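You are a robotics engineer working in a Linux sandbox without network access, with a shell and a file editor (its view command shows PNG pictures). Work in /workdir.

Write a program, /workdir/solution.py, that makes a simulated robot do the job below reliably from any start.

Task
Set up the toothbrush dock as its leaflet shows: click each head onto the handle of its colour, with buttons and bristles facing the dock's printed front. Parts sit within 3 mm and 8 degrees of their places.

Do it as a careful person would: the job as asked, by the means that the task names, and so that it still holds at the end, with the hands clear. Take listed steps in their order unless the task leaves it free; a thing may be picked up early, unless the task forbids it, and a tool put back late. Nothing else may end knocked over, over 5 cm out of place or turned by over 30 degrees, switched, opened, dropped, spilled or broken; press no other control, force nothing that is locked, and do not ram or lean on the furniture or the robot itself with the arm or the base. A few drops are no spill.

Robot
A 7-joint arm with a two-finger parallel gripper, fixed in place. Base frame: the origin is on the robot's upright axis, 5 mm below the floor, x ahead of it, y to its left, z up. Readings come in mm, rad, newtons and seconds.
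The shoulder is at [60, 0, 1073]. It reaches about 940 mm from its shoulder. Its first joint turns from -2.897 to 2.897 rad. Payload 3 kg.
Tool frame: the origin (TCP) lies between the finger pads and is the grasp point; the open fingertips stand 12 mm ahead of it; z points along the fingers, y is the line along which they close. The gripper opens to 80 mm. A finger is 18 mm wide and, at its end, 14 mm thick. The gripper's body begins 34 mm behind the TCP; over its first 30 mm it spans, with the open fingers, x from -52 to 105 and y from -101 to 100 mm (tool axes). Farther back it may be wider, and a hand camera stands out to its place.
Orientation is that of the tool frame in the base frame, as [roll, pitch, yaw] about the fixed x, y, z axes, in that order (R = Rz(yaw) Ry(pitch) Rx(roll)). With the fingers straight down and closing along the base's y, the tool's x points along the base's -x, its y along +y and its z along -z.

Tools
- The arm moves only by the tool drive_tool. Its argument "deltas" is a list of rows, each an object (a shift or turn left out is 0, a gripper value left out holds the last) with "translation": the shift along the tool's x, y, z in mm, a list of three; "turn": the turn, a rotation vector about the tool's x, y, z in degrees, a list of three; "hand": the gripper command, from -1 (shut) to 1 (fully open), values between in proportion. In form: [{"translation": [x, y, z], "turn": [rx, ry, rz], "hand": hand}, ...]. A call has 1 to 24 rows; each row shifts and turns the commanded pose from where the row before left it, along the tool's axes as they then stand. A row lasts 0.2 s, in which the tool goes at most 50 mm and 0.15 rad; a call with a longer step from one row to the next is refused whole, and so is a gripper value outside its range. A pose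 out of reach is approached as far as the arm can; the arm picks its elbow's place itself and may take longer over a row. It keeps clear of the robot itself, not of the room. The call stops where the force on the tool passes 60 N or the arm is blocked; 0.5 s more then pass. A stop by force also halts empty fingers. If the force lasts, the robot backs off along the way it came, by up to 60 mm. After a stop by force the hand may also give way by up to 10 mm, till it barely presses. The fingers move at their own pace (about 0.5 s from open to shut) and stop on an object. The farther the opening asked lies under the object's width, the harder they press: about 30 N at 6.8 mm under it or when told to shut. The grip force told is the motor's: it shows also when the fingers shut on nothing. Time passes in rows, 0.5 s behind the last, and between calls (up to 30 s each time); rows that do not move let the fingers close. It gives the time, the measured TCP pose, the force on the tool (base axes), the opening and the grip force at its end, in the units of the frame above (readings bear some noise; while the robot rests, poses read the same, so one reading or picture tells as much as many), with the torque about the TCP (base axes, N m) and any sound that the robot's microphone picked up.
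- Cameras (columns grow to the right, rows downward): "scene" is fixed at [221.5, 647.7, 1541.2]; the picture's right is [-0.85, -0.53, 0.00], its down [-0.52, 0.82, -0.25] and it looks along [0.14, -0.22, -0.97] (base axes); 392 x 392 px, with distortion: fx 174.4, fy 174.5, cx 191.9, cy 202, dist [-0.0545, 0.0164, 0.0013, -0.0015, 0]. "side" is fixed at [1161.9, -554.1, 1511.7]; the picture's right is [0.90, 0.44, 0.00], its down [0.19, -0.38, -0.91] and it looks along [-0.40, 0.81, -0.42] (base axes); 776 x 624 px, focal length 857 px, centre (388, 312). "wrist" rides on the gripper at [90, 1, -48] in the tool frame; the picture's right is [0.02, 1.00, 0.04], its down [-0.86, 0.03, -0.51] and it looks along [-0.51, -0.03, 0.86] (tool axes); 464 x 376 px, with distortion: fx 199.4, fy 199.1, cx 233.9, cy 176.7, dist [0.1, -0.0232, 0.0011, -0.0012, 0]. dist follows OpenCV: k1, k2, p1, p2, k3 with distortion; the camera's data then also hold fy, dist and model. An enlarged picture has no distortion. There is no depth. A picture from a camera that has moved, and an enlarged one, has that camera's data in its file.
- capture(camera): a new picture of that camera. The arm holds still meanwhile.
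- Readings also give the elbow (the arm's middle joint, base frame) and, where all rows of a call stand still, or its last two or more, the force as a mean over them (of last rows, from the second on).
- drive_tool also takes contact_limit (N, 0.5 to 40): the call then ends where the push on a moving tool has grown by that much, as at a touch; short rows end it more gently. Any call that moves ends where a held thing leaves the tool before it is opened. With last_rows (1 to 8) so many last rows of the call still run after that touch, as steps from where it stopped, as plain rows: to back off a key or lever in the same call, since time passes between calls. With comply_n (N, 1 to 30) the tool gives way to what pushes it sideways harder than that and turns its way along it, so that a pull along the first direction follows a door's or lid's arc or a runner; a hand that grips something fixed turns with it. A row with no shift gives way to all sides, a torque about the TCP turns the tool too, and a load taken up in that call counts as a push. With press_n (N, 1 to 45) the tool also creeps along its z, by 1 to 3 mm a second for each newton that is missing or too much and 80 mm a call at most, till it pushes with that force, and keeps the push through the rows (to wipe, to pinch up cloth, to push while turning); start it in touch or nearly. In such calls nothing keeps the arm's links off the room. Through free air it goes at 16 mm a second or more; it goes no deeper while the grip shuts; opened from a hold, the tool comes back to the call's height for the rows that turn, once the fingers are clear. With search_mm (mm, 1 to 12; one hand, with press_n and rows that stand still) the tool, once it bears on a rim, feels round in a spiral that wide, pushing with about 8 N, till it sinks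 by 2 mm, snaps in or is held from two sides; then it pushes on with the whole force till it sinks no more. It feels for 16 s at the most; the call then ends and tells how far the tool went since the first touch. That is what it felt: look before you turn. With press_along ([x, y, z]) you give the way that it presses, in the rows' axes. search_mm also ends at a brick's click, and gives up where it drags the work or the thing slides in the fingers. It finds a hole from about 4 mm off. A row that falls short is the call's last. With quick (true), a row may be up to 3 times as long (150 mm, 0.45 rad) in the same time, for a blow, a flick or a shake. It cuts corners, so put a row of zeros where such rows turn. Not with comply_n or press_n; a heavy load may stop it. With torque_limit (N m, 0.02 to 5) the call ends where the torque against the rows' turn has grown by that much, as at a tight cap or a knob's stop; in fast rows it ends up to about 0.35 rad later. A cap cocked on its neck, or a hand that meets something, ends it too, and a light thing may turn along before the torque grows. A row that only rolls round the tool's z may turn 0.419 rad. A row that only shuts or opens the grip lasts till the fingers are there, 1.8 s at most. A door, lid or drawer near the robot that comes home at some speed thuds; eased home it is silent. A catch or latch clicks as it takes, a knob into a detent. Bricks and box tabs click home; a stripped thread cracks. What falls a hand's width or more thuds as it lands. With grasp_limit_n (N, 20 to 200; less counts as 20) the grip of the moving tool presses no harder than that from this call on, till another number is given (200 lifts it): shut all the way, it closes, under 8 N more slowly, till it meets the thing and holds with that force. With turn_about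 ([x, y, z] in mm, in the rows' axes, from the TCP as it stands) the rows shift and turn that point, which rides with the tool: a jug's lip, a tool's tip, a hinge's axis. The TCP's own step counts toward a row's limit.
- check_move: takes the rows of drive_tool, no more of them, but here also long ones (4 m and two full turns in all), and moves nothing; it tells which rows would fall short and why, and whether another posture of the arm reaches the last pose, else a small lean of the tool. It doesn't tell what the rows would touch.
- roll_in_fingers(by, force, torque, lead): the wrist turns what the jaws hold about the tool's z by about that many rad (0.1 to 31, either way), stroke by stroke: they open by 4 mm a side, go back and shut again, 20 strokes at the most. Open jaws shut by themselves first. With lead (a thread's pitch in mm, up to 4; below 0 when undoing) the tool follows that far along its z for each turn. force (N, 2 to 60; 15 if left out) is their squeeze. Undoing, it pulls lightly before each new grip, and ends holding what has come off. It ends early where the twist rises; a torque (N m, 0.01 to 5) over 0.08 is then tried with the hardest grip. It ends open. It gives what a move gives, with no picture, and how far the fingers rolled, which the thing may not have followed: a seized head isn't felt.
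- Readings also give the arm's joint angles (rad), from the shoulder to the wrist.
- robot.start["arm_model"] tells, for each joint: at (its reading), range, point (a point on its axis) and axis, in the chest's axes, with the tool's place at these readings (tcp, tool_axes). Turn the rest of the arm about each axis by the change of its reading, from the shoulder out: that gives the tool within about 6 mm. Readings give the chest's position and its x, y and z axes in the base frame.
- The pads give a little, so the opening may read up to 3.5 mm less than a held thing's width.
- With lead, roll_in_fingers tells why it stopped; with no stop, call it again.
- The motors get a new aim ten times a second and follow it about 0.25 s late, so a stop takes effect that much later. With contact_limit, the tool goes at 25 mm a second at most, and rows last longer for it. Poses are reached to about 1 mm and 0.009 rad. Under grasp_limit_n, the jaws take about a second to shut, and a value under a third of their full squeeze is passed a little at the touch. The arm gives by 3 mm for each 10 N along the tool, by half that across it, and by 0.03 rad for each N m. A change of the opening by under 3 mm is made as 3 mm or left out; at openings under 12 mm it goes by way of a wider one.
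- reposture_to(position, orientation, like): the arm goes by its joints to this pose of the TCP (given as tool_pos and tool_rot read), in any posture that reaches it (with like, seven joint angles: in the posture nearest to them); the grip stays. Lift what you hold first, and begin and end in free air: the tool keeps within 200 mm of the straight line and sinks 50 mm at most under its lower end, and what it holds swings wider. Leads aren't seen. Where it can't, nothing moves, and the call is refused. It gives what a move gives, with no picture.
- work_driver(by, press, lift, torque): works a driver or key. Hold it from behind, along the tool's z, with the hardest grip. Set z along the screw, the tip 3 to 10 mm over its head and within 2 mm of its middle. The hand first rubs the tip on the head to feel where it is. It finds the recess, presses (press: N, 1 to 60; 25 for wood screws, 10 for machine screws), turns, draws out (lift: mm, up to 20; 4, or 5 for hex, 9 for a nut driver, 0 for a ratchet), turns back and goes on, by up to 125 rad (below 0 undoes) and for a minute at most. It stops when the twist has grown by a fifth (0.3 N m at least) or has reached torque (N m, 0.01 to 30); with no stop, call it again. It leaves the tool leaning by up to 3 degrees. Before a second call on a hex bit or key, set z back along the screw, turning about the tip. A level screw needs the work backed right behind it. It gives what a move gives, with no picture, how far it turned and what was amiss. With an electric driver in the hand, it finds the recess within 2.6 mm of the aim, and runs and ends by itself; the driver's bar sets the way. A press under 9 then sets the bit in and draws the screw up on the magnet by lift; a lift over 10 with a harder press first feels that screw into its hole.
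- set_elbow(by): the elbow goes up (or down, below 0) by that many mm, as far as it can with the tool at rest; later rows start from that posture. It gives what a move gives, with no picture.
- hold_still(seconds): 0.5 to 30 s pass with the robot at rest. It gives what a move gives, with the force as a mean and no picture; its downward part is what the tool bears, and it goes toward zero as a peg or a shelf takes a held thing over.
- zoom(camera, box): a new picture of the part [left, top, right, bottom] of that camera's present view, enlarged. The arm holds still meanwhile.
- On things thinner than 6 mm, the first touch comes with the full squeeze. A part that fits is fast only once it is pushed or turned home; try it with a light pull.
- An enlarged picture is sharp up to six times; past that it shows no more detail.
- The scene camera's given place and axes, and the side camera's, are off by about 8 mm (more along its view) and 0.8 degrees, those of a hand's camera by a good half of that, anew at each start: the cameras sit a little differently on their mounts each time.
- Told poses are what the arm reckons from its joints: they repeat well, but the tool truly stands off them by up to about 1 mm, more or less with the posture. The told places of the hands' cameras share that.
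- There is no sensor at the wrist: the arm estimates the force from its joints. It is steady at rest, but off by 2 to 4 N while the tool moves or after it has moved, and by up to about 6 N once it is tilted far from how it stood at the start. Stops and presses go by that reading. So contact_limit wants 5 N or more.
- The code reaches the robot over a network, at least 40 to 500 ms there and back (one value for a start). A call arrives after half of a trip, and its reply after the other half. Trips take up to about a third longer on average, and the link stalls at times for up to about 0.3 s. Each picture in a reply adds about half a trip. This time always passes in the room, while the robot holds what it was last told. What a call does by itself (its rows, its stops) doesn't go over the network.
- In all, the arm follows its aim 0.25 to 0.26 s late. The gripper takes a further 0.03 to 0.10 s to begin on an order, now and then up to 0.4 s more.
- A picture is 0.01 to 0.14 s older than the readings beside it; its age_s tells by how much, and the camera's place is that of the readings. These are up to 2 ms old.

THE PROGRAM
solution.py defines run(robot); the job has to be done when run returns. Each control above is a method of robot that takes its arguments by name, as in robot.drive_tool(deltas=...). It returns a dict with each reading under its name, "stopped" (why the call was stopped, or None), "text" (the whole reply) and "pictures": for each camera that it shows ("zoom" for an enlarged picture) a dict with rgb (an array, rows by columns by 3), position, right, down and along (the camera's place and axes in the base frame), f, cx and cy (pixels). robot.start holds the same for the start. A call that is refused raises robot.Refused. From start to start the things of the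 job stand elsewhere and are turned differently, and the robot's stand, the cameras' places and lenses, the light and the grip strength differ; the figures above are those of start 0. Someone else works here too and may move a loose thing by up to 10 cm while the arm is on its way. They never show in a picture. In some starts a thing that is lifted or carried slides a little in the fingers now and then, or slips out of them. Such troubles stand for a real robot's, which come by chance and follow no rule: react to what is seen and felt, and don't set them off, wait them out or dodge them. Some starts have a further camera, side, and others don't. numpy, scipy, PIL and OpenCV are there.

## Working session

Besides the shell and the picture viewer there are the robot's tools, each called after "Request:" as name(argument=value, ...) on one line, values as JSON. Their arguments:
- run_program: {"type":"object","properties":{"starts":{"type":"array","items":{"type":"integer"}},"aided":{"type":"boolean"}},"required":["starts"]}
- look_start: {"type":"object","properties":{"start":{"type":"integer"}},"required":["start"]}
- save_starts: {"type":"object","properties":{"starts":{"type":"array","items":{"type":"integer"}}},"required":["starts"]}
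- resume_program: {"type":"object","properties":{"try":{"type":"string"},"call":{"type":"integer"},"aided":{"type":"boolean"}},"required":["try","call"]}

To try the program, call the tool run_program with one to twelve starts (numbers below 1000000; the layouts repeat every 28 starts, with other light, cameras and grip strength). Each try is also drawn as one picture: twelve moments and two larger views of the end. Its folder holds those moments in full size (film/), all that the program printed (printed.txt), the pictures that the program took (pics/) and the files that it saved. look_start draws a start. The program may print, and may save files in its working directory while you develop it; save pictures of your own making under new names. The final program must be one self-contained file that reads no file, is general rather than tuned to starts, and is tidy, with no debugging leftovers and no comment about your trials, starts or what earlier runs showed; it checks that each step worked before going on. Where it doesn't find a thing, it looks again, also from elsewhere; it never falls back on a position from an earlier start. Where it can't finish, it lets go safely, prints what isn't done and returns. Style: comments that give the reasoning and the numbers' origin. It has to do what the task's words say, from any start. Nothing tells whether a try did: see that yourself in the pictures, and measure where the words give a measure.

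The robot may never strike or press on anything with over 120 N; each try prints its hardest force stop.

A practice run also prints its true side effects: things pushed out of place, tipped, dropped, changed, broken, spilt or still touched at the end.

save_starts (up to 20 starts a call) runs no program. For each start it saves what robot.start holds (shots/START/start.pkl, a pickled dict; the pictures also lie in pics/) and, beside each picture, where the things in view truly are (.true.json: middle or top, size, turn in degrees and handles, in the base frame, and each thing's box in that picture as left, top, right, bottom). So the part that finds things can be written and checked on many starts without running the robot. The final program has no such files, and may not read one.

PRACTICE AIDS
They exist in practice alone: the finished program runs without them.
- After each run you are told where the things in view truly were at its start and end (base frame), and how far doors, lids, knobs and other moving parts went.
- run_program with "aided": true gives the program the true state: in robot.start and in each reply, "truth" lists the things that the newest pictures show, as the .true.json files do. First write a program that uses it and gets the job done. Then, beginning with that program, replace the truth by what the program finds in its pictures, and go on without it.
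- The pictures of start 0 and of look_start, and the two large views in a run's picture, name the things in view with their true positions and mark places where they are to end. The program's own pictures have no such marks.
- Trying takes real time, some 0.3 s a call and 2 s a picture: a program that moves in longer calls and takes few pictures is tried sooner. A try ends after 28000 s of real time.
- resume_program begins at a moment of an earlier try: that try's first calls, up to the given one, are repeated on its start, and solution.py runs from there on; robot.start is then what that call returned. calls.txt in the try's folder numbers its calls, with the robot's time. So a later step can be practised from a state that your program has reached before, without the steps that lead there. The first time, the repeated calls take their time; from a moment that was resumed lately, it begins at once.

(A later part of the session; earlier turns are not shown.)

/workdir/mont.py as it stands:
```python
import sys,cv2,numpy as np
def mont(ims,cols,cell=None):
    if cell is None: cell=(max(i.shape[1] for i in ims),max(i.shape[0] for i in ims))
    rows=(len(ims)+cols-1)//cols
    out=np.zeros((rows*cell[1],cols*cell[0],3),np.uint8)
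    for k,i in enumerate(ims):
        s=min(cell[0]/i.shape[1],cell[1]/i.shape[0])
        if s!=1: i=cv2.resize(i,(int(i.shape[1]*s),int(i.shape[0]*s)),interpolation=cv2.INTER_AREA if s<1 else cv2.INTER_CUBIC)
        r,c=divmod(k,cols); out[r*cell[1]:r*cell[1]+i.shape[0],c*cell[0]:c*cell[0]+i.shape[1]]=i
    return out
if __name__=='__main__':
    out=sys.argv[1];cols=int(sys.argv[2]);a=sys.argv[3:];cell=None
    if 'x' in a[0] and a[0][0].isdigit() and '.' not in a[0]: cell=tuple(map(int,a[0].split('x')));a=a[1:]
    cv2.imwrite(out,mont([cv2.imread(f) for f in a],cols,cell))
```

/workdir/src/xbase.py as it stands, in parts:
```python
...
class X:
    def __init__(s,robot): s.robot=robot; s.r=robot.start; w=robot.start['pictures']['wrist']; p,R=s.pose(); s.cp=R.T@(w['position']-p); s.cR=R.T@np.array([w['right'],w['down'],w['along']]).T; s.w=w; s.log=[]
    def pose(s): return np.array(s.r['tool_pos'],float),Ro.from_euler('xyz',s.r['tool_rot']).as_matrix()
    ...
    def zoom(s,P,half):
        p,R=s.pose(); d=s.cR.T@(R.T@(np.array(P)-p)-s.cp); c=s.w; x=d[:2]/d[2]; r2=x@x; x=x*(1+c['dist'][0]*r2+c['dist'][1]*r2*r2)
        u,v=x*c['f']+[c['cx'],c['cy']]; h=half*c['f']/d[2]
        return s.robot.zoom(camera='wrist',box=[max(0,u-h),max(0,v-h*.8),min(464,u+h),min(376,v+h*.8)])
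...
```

View /workdir/v/a.png

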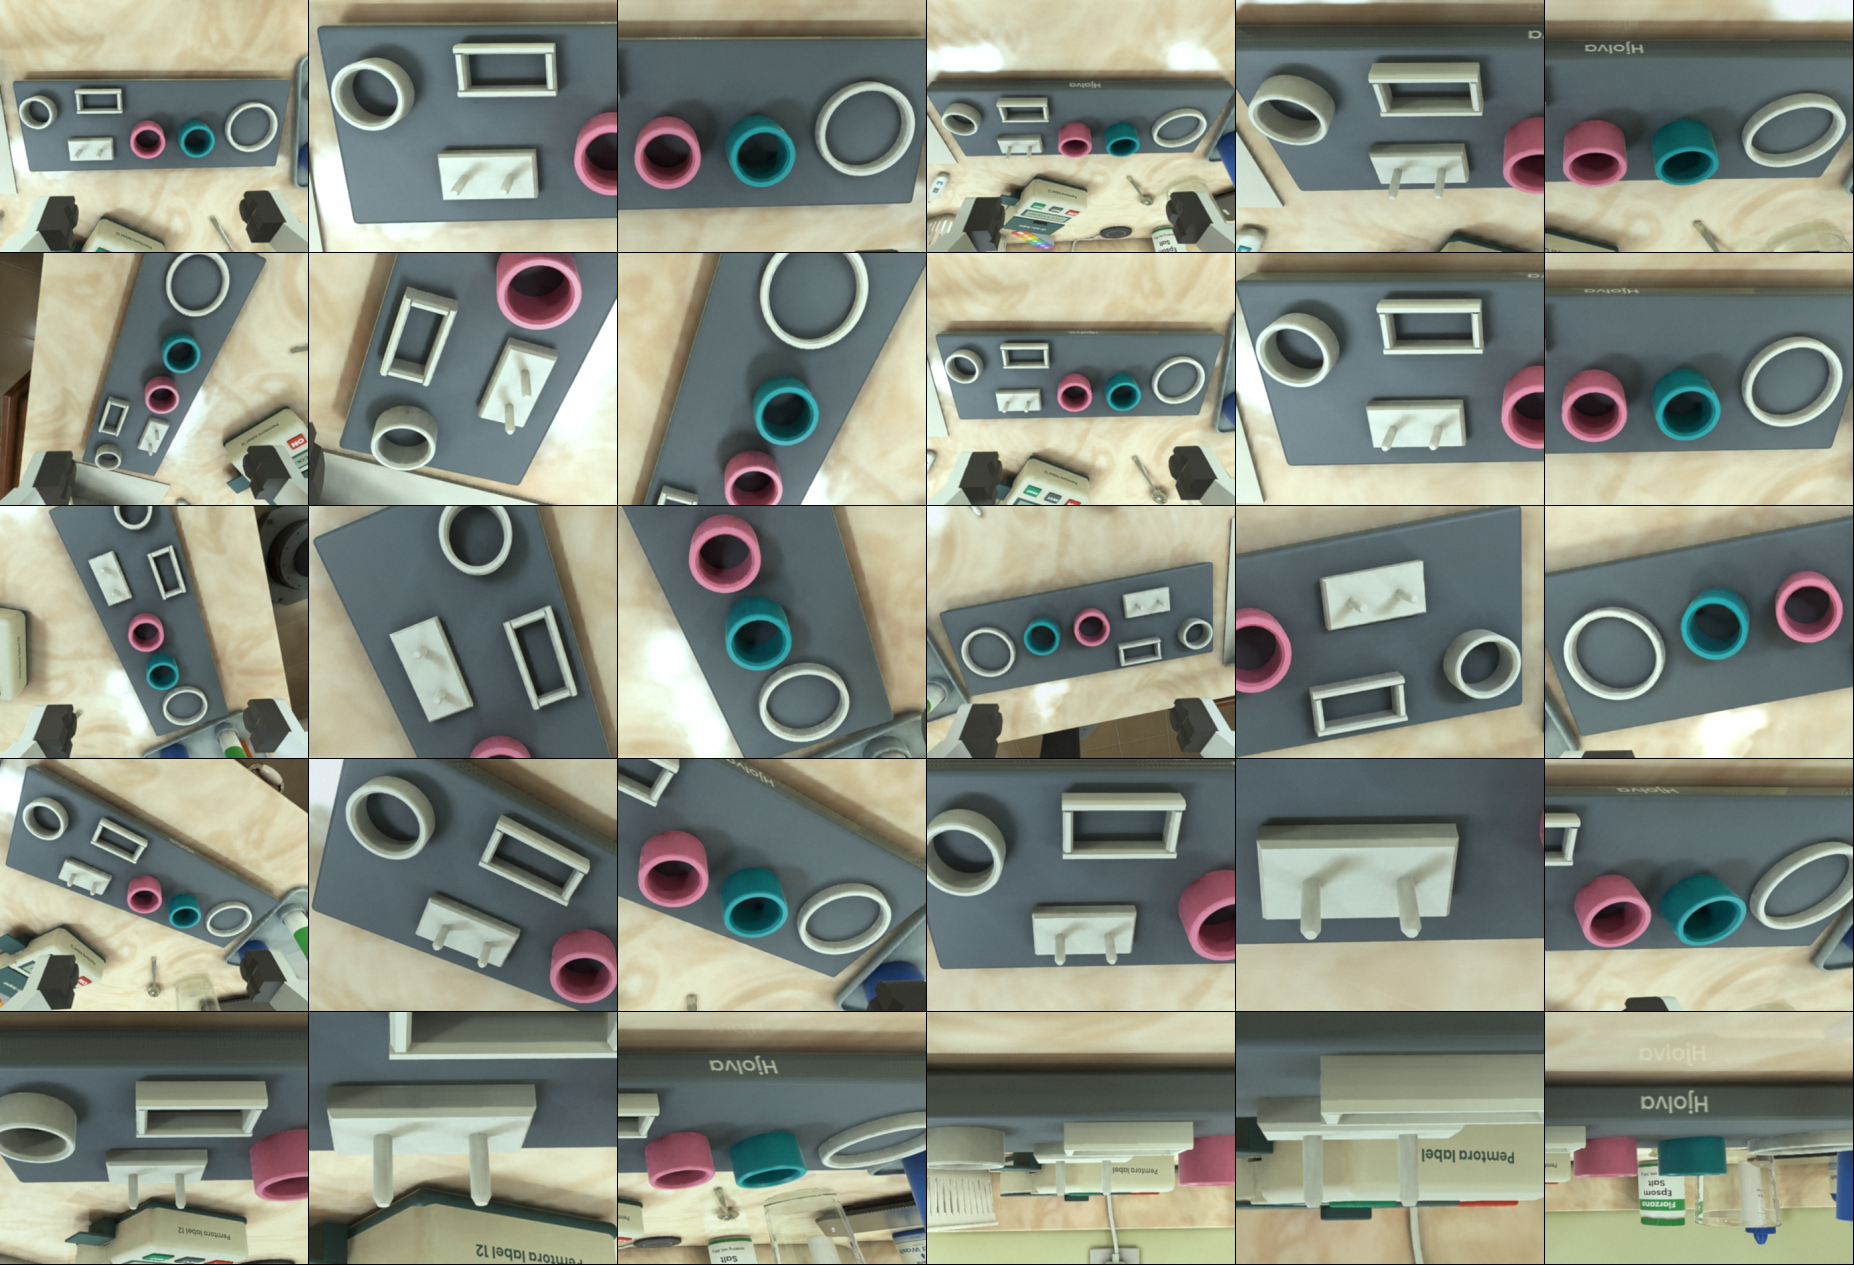

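View /workdir/v/b.png

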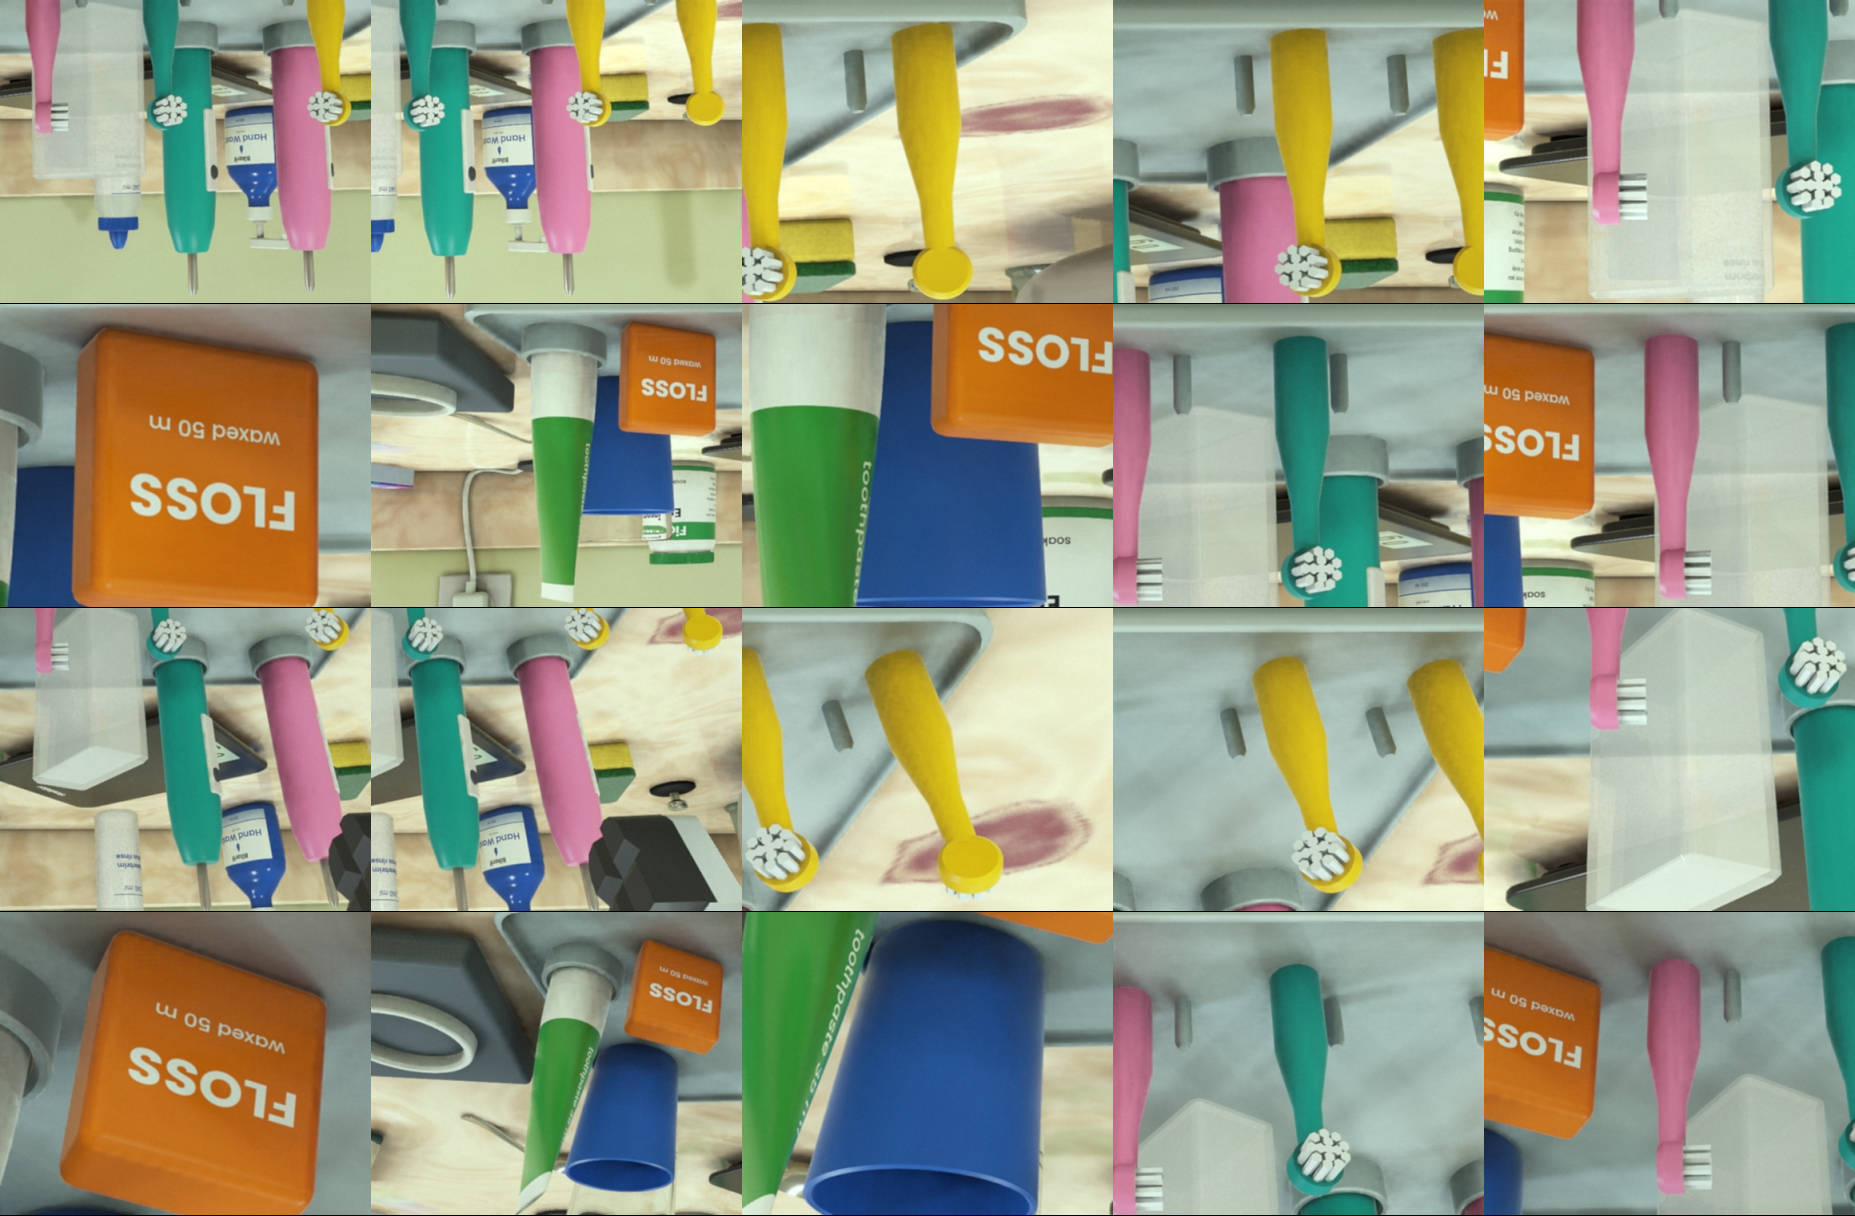

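```bash
cd /workdir
cat > src/s10_core.py <<'E'
import itertools

import cv2
import numpy as np
from scipy.spatial.transform import Rotation

UP = np.array([0.0, 0.0, 1.0])


# ----------------------------------------------------------------------------
# Poses: 4 x 4 matrices, in mm
# ----------------------------------------------------------------------------

def pose(place=(0, 0, 0), axes=None):
    T = np.eye(4)
    T[:3, 3] = place
    if axes is not None:
        T[:3, :3] = axes
    return T


def turn(axis, degrees):
    return pose(axes=Rotation.from_euler(axis, degrees, degrees=True).as_matrix())


def standing(place, yaw):
    return pose(place) @ turn('z', yaw)


def twist(six):
    """The pose given by a shift and a rotation vector."""
    return pose(six[:3], Rotation.from_rotvec(six[3:6]).as_matrix())


def untwist(T):
    return np.r_[T[:3, 3], Rotation.from_matrix(T[:3, :3]).as_rotvec()]


def inverse(T):
    return pose(-T[:3, :3].T @ T[:3, 3], T[:3, :3].T)


def carry(T, points):
    return np.asarray(points, float) @ T[:3, :3].T + T[:3, 3]


def shifted(T, shift):
    return pose(shift) @ T


def heading(vector):
    return np.degrees(np.arctan2(vector[1], vector[0]))


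def wrap(degrees, period=360.0):
    return (degrees + period / 2) % period - period / 2


def lean(T):
    """Degrees between a pose's z and the upright."""
    return np.degrees(np.arccos(np.clip(T[2, 2], -1, 1)))


def norm(vectors):
    return np.linalg.norm(vectors, axis=-1)


def unit(vectors):
    return vectors / np.maximum(norm(vectors), 1e-9)[..., None]


E
cat > src/s20_shape.py <<'E'
# ----------------------------------------------------------------------------
# Shapes: skins stretched over rings of points
# ----------------------------------------------------------------------------

def oval(rx, ry, z, count=32):
    angle = np.arange(count) * 2 * np.pi / count
    return np.c_[rx * np.cos(angle), ry * np.sin(angle), np.full(count, float(z))]


def oblong(hx, hy, z, corner=0.0):
    """A rectangle by its half sizes, with corners of the given radius."""
    steps = (0, 30, 60, 90) if corner else (0,)
    return np.array([[sx * (hx - corner) + corner * np.cos(np.radians(90 * k + a)),
                      sy * (hy - corner) + corner * np.sin(np.radians(90 * k + a)), z]
                     for k, (sx, sy) in enumerate(((1, 1), (-1, 1), (-1, -1), (1, -1)))
                     for a in steps])


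def lathe(profile, at=(0, 0, 0), count=32):
    """Rings of a round thing from (radius, height) pairs: up the outside, then inward."""
    return np.array([oval(r, r, z, count) for r, z in profile]) + at


def block(profile, at=(0, 0, 0)):
    return np.array([oblong(*level) for level in profile]) + at


class Shape:
    """Skins, each (paint, rings), kept as faces that hide things and as points on edges."""

    def __init__(self, *skins, spacing=1.5, creases=False):
        quads, marks = [], []
        for paint, rings in skins:
            ahead = np.roll(rings, -1, axis=1)
            normal = unit(np.cross(ahead[1:] - rings[:-1], rings[1:] - ahead[:-1]))
            quads.append(np.stack([rings[:-1], ahead[:-1], ahead[1:], rings[1:]], 2).reshape(-1, 4, 3))
            # Past an open end there is no face; the end itself is a border of the paint.
            nothing = np.zeros_like(normal[:1])
            below, above = np.r_[nothing, normal], np.r_[normal, nothing]
            outward = below + above
            outward[0], outward[-1] = rings[0] - rings[1], rings[-1] - rings[-2]
            beside = np.roll(normal, 1, axis=1)
            for edges in ((rings, ahead, below, above, outward),
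                          (rings[:-1], rings[1:], beside, normal, beside + normal)):
                a, b, one, other, out = (e.reshape(-1, 3) for e in edges)
                count = np.ceil(norm(b - a) / spacing - 0.05).astype(int)
                k = np.repeat(np.arange(len(a)), count)
                share = (np.arange(len(k)) - (np.cumsum(count) - count)[k] + 0.5) / count[k]
                marks.append((a[k] + share[:, None] * (b - a)[k], unit(b - a)[k], one[k], other[k],
                              unit(out)[k], np.full(len(k), paint, object)))
        self.quads = np.concatenate(quads)
        self.points, self.along, self.one, self.other, self.outward, self.paint = (
            np.concatenate(column) for column in zip(*marks))
        self.crease = (np.sum(self.one * self.other, 1) < 0.5) & creases
        self.low, self.high = self.points.min(0), self.points.max(0)

    def outline(self, eye):
        """Indices of the edge points that show as a contour from eye (own frame)."""
        sight = eye - self.points
        one, other = np.sum(sight * self.one, 1) > 0, np.sum(sight * self.other, 1) > 0
        return np.flatnonzero((one != other) | (one & self.crease))


class Body:
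    """A shape at a pose and a scale."""

    def __init__(self, shape, T=None, scale=1.0):
        self.shape, self.T, self.scale = shape, T, scale

    def at(self, points):
        return carry(self.T, np.asarray(points, float) * self.scale)

    def own(self, points):
        return carry(inverse(self.T), points) / self.scale

    def moved(self, T):
        return Body(self.shape, T, self.scale)

    def middle(self):
        return self.at((self.shape.low + self.shape.high) / 2)

    def corners(self):
        return self.at(list(itertools.product(*zip(self.shape.low, self.shape.high))))


E
cat > dev.py <<'E'
import glob,json,pickle,os,sys,time
from mont import mont
for _f in sorted(glob.glob('/workdir/src/s[0-9]*.py')): exec(compile(open(_f).read(),_f,'exec'))
np.set_printoptions(precision=2,suppress=True,linewidth=170)
def loadpic(f):
    d=json.load(open(f[:-4]+'.json')); d={k:(np.array(v) if isinstance(v,list) else v) for k,v in d.items()}
    d['rgb']=cv2.imread(f)[...,::-1].copy(); return d
E
cat > /tmp/ba.py <<'E'
import sys; sys.path.insert(0,'/workdir')
from dev import *
from scipy.optimize import least_squares
fs=sorted(glob.glob('/workdir/runs/004_start5/pics/*zoom.png'))
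P=[loadpic(f) for f in fs]
sift=cv2.SIFT_create(contrastThreshold=0.015)
F=[sift.detectAndCompute(cv2.cvtColor(p['rgb'],cv2.COLOR_RGB2GRAY),None) for p in P]
Ts=[pose(p['position'],np.c_[p['right'],p['down'],p['along']]) for p in P]
M=[]
for i in range(len(P)):
  for j in range(i):
    if norm(Ts[i][:3,3]-Ts[j][:3,3])<20 or F[i][1] is None or F[j][1] is None: continue
    for m,n in cv2.BFMatcher().knnMatch(F[i][1],F[j][1],k=2):
        if m.distance<0.7*n.distance:
            a=F[i][0][m.queryIdx].pt;b=F[j][0][m.trainIdx].pt
            M.append([i,j,(a[0]-P[i]['cx'])/P[i]['f'],(a[1]-P[i]['cy'])/P[i]['f'],1,(b[0]-P[j]['cx'])/P[j]['f'],(b[1]-P[j]['cy'])/P[j]['f'],1])
M=np.array(M);I=M[:,0].astype(int);J=M[:,1].astype(int);Ts=np.array(Ts);print(len(M))
def res(x):
    T=Ts@twist(x); a=np.einsum('nij,nj->ni',T[I,:3,:3],M[:,2:5]); b=np.einsum('nij,nj->ni',T[J,:3,:3],M[:,5:8])
    return np.sum(unit(np.cross(a,b))*(T[I,:3,3]-T[J,:3,3]),1)
x=np.zeros(6)
for s in (5,2,1,.4): x=least_squares(res,x,loss='cauchy',f_scale=s,x_scale=[1,1,1,.005,.005,.005]).x; r=res(x); print(x[:3],x[3:]*1000,np.mean(abs(r)<1),np.median(abs(r[abs(r)<1.5])))
np.save('/workdir/v/m004.npy',x)
# orthographic cuts
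s=326/310
def cut(k,O,ex,ey,w,h,ppm,step):
    T=Ts[k]@twist(x); p=P[k]
    u,v=np.meshgrid(np.arange(w[0]*ppm,w[1]*ppm)/ppm,np.arange(h[1]*ppm,h[0]*ppm,-1)/ppm)
    Q=carry(inverse(T),O+s*(u[...,None]*ex+v[...,None]*ey))
    im=cv2.remap(p['rgb'][...,::-1].copy(),np.float32(Q[...,0]/Q[...,2]*p['f']+p['cx']),np.float32(Q[...,1]/Q[...,2]*p['f']+p['cy']),cv2.INTER_CUBIC)
    o=im.copy()
    for a in range(-200,200,step):
        c=int((a-w[0])*ppm); r=int((h[1]-a)*ppm)
        cv2.line(o,(c,0),(c,5000),(0,0,255)); cv2.line(o,(0,r),(5000,r),(0,0,255))
    im=cv2.addWeighted(im,.75,o,.25,0)
    for a in range(-200,200,step*2):
        c=int((a-w[0])*ppm); r=int((h[1]-a)*ppm)
        cv2.putText(im,str(a),(c,10),0,.35,(0,0,0)); cv2.putText(im,str(a),(0,r),0,.35,(0,0,0))
    return im
def side(k,c,w,h,ppm):
    O=np.array([*c,821.]); d=O-(Ts[k]@twist(x))[:3,3]; return cut(k,O,unit(np.cross(d,UP)),UP,(-w,w),(-5,h),ppm,5)
ims=[side(30,(471,558),20,150,6),side(32,(326,535),13,70,12),side(39,(445,429),13,70,12),side(36,(510,367),25,118,7),side(37,(578,432),35,80,8)]
H=max(i.shape[0] for i in ims); a=np.hstack([np.pad(i,((0,H-i.shape[0]),(0,4),(0,0))) for i in ims])
D=standing([664,219,817],-56)
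b=cut(0,carry(D,[0,0,30*s]),D[:3,0],D[:3,1],(-160,160),(-60,60),5,5)
W=max(a.shape[1],b.shape[1]); cv2.imwrite('/workdir/v/a.png',np.vstack([np.pad(i,((0,0),(0,W-i.shape[1]),(0,0))) for i in (a,b)]))
E
python3 /tmp/ba.py
```

```text
10646
[  2.53  13.32 239.29] [  -23.84 -1375.99    56.89] 0.08839000563591959 0.6778555321023786
[  2.6   12.82 240.99] [  -15.54 -1377.76    50.21] 0.09036257749389442 0.691292534060074
[  2.52  11.59 243.95] [  -11.4  -1380.01    47.75] 0.09721961300018786 0.6484589919464104
[  2.56  11.19 244.86] [  -11.19 -1379.79    47.51] 0.09768927296637235 0.6287758624475622
```

View /workdir/v/a.png

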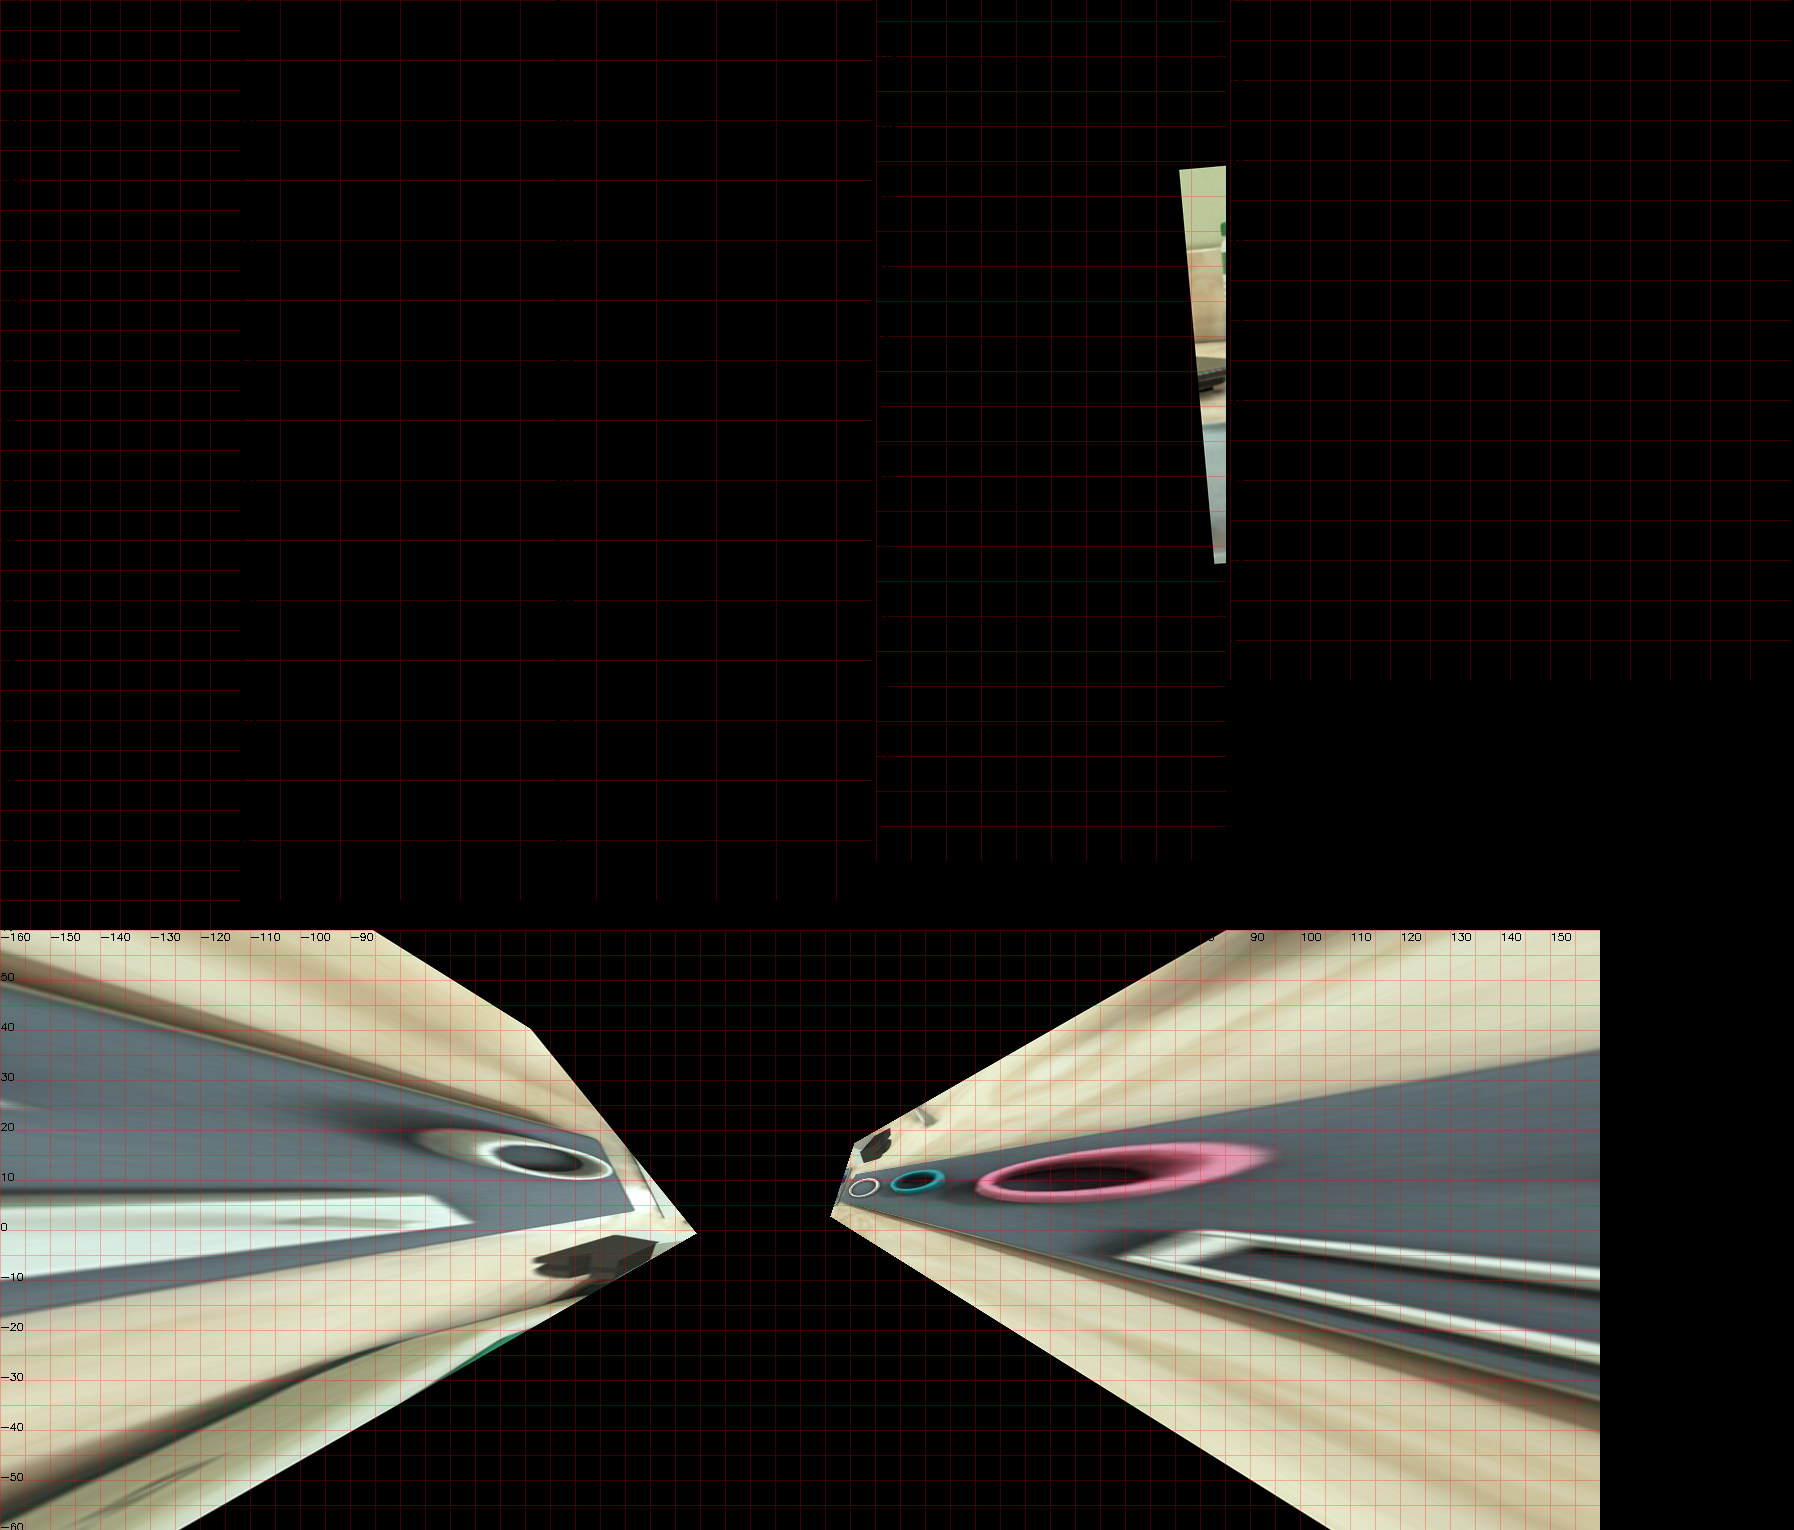

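```bash
cd /workdir; python3 - <<'E'
s=open('/tmp/ba.py').read()
s=s.replace("x=np.zeros(6)\n","""x=np.zeros(6)
a=np.einsum('nij,nj->ni',Ts[I,:3,:3],M[:,2:5]); b=np.einsum('nij,nj->ni',Ts[J,:3,:3],M[:,5:8]); n=np.cross(a,b); t=np.sum(np.cross(Ts[J,:3,3]-Ts[I,:3,3],b)*n,1)/np.sum(n*n,1); Z=Ts[I,2,3]+t*a[:,2]
ok=(abs(res(x))<12)&(t>60)&(t<500)&(Z>800)&(Z<880); M=M[ok];I=I[ok];J=J[ok];print(len(M))
""").replace("least_squares(res,x,","least_squares(res,x,bounds=([-12]*3+[-.03]*3,[12]*3+[.03]*3),")
open('/tmp/ba.py','w').write(s)
E
python3 /tmp/ba.py
```

```text
10646
2607
[-0.99 -2.5  -2.42] [ 1.65 -3.7   4.36] 0.6405830456463368 0.3757461776172306
[-1.45 -1.86 -3.87] [ 4.37 -2.31  2.63] 0.6448024549290372 0.3158098267909555
[-1.69 -1.69 -4.4 ] [ 5.12 -1.4   1.68] 0.6482546988876102 0.2957387326607613
[-2.1  -1.76 -4.72] [5.41 0.03 1.31] 0.6451860375911009 0.27533841457662733
```

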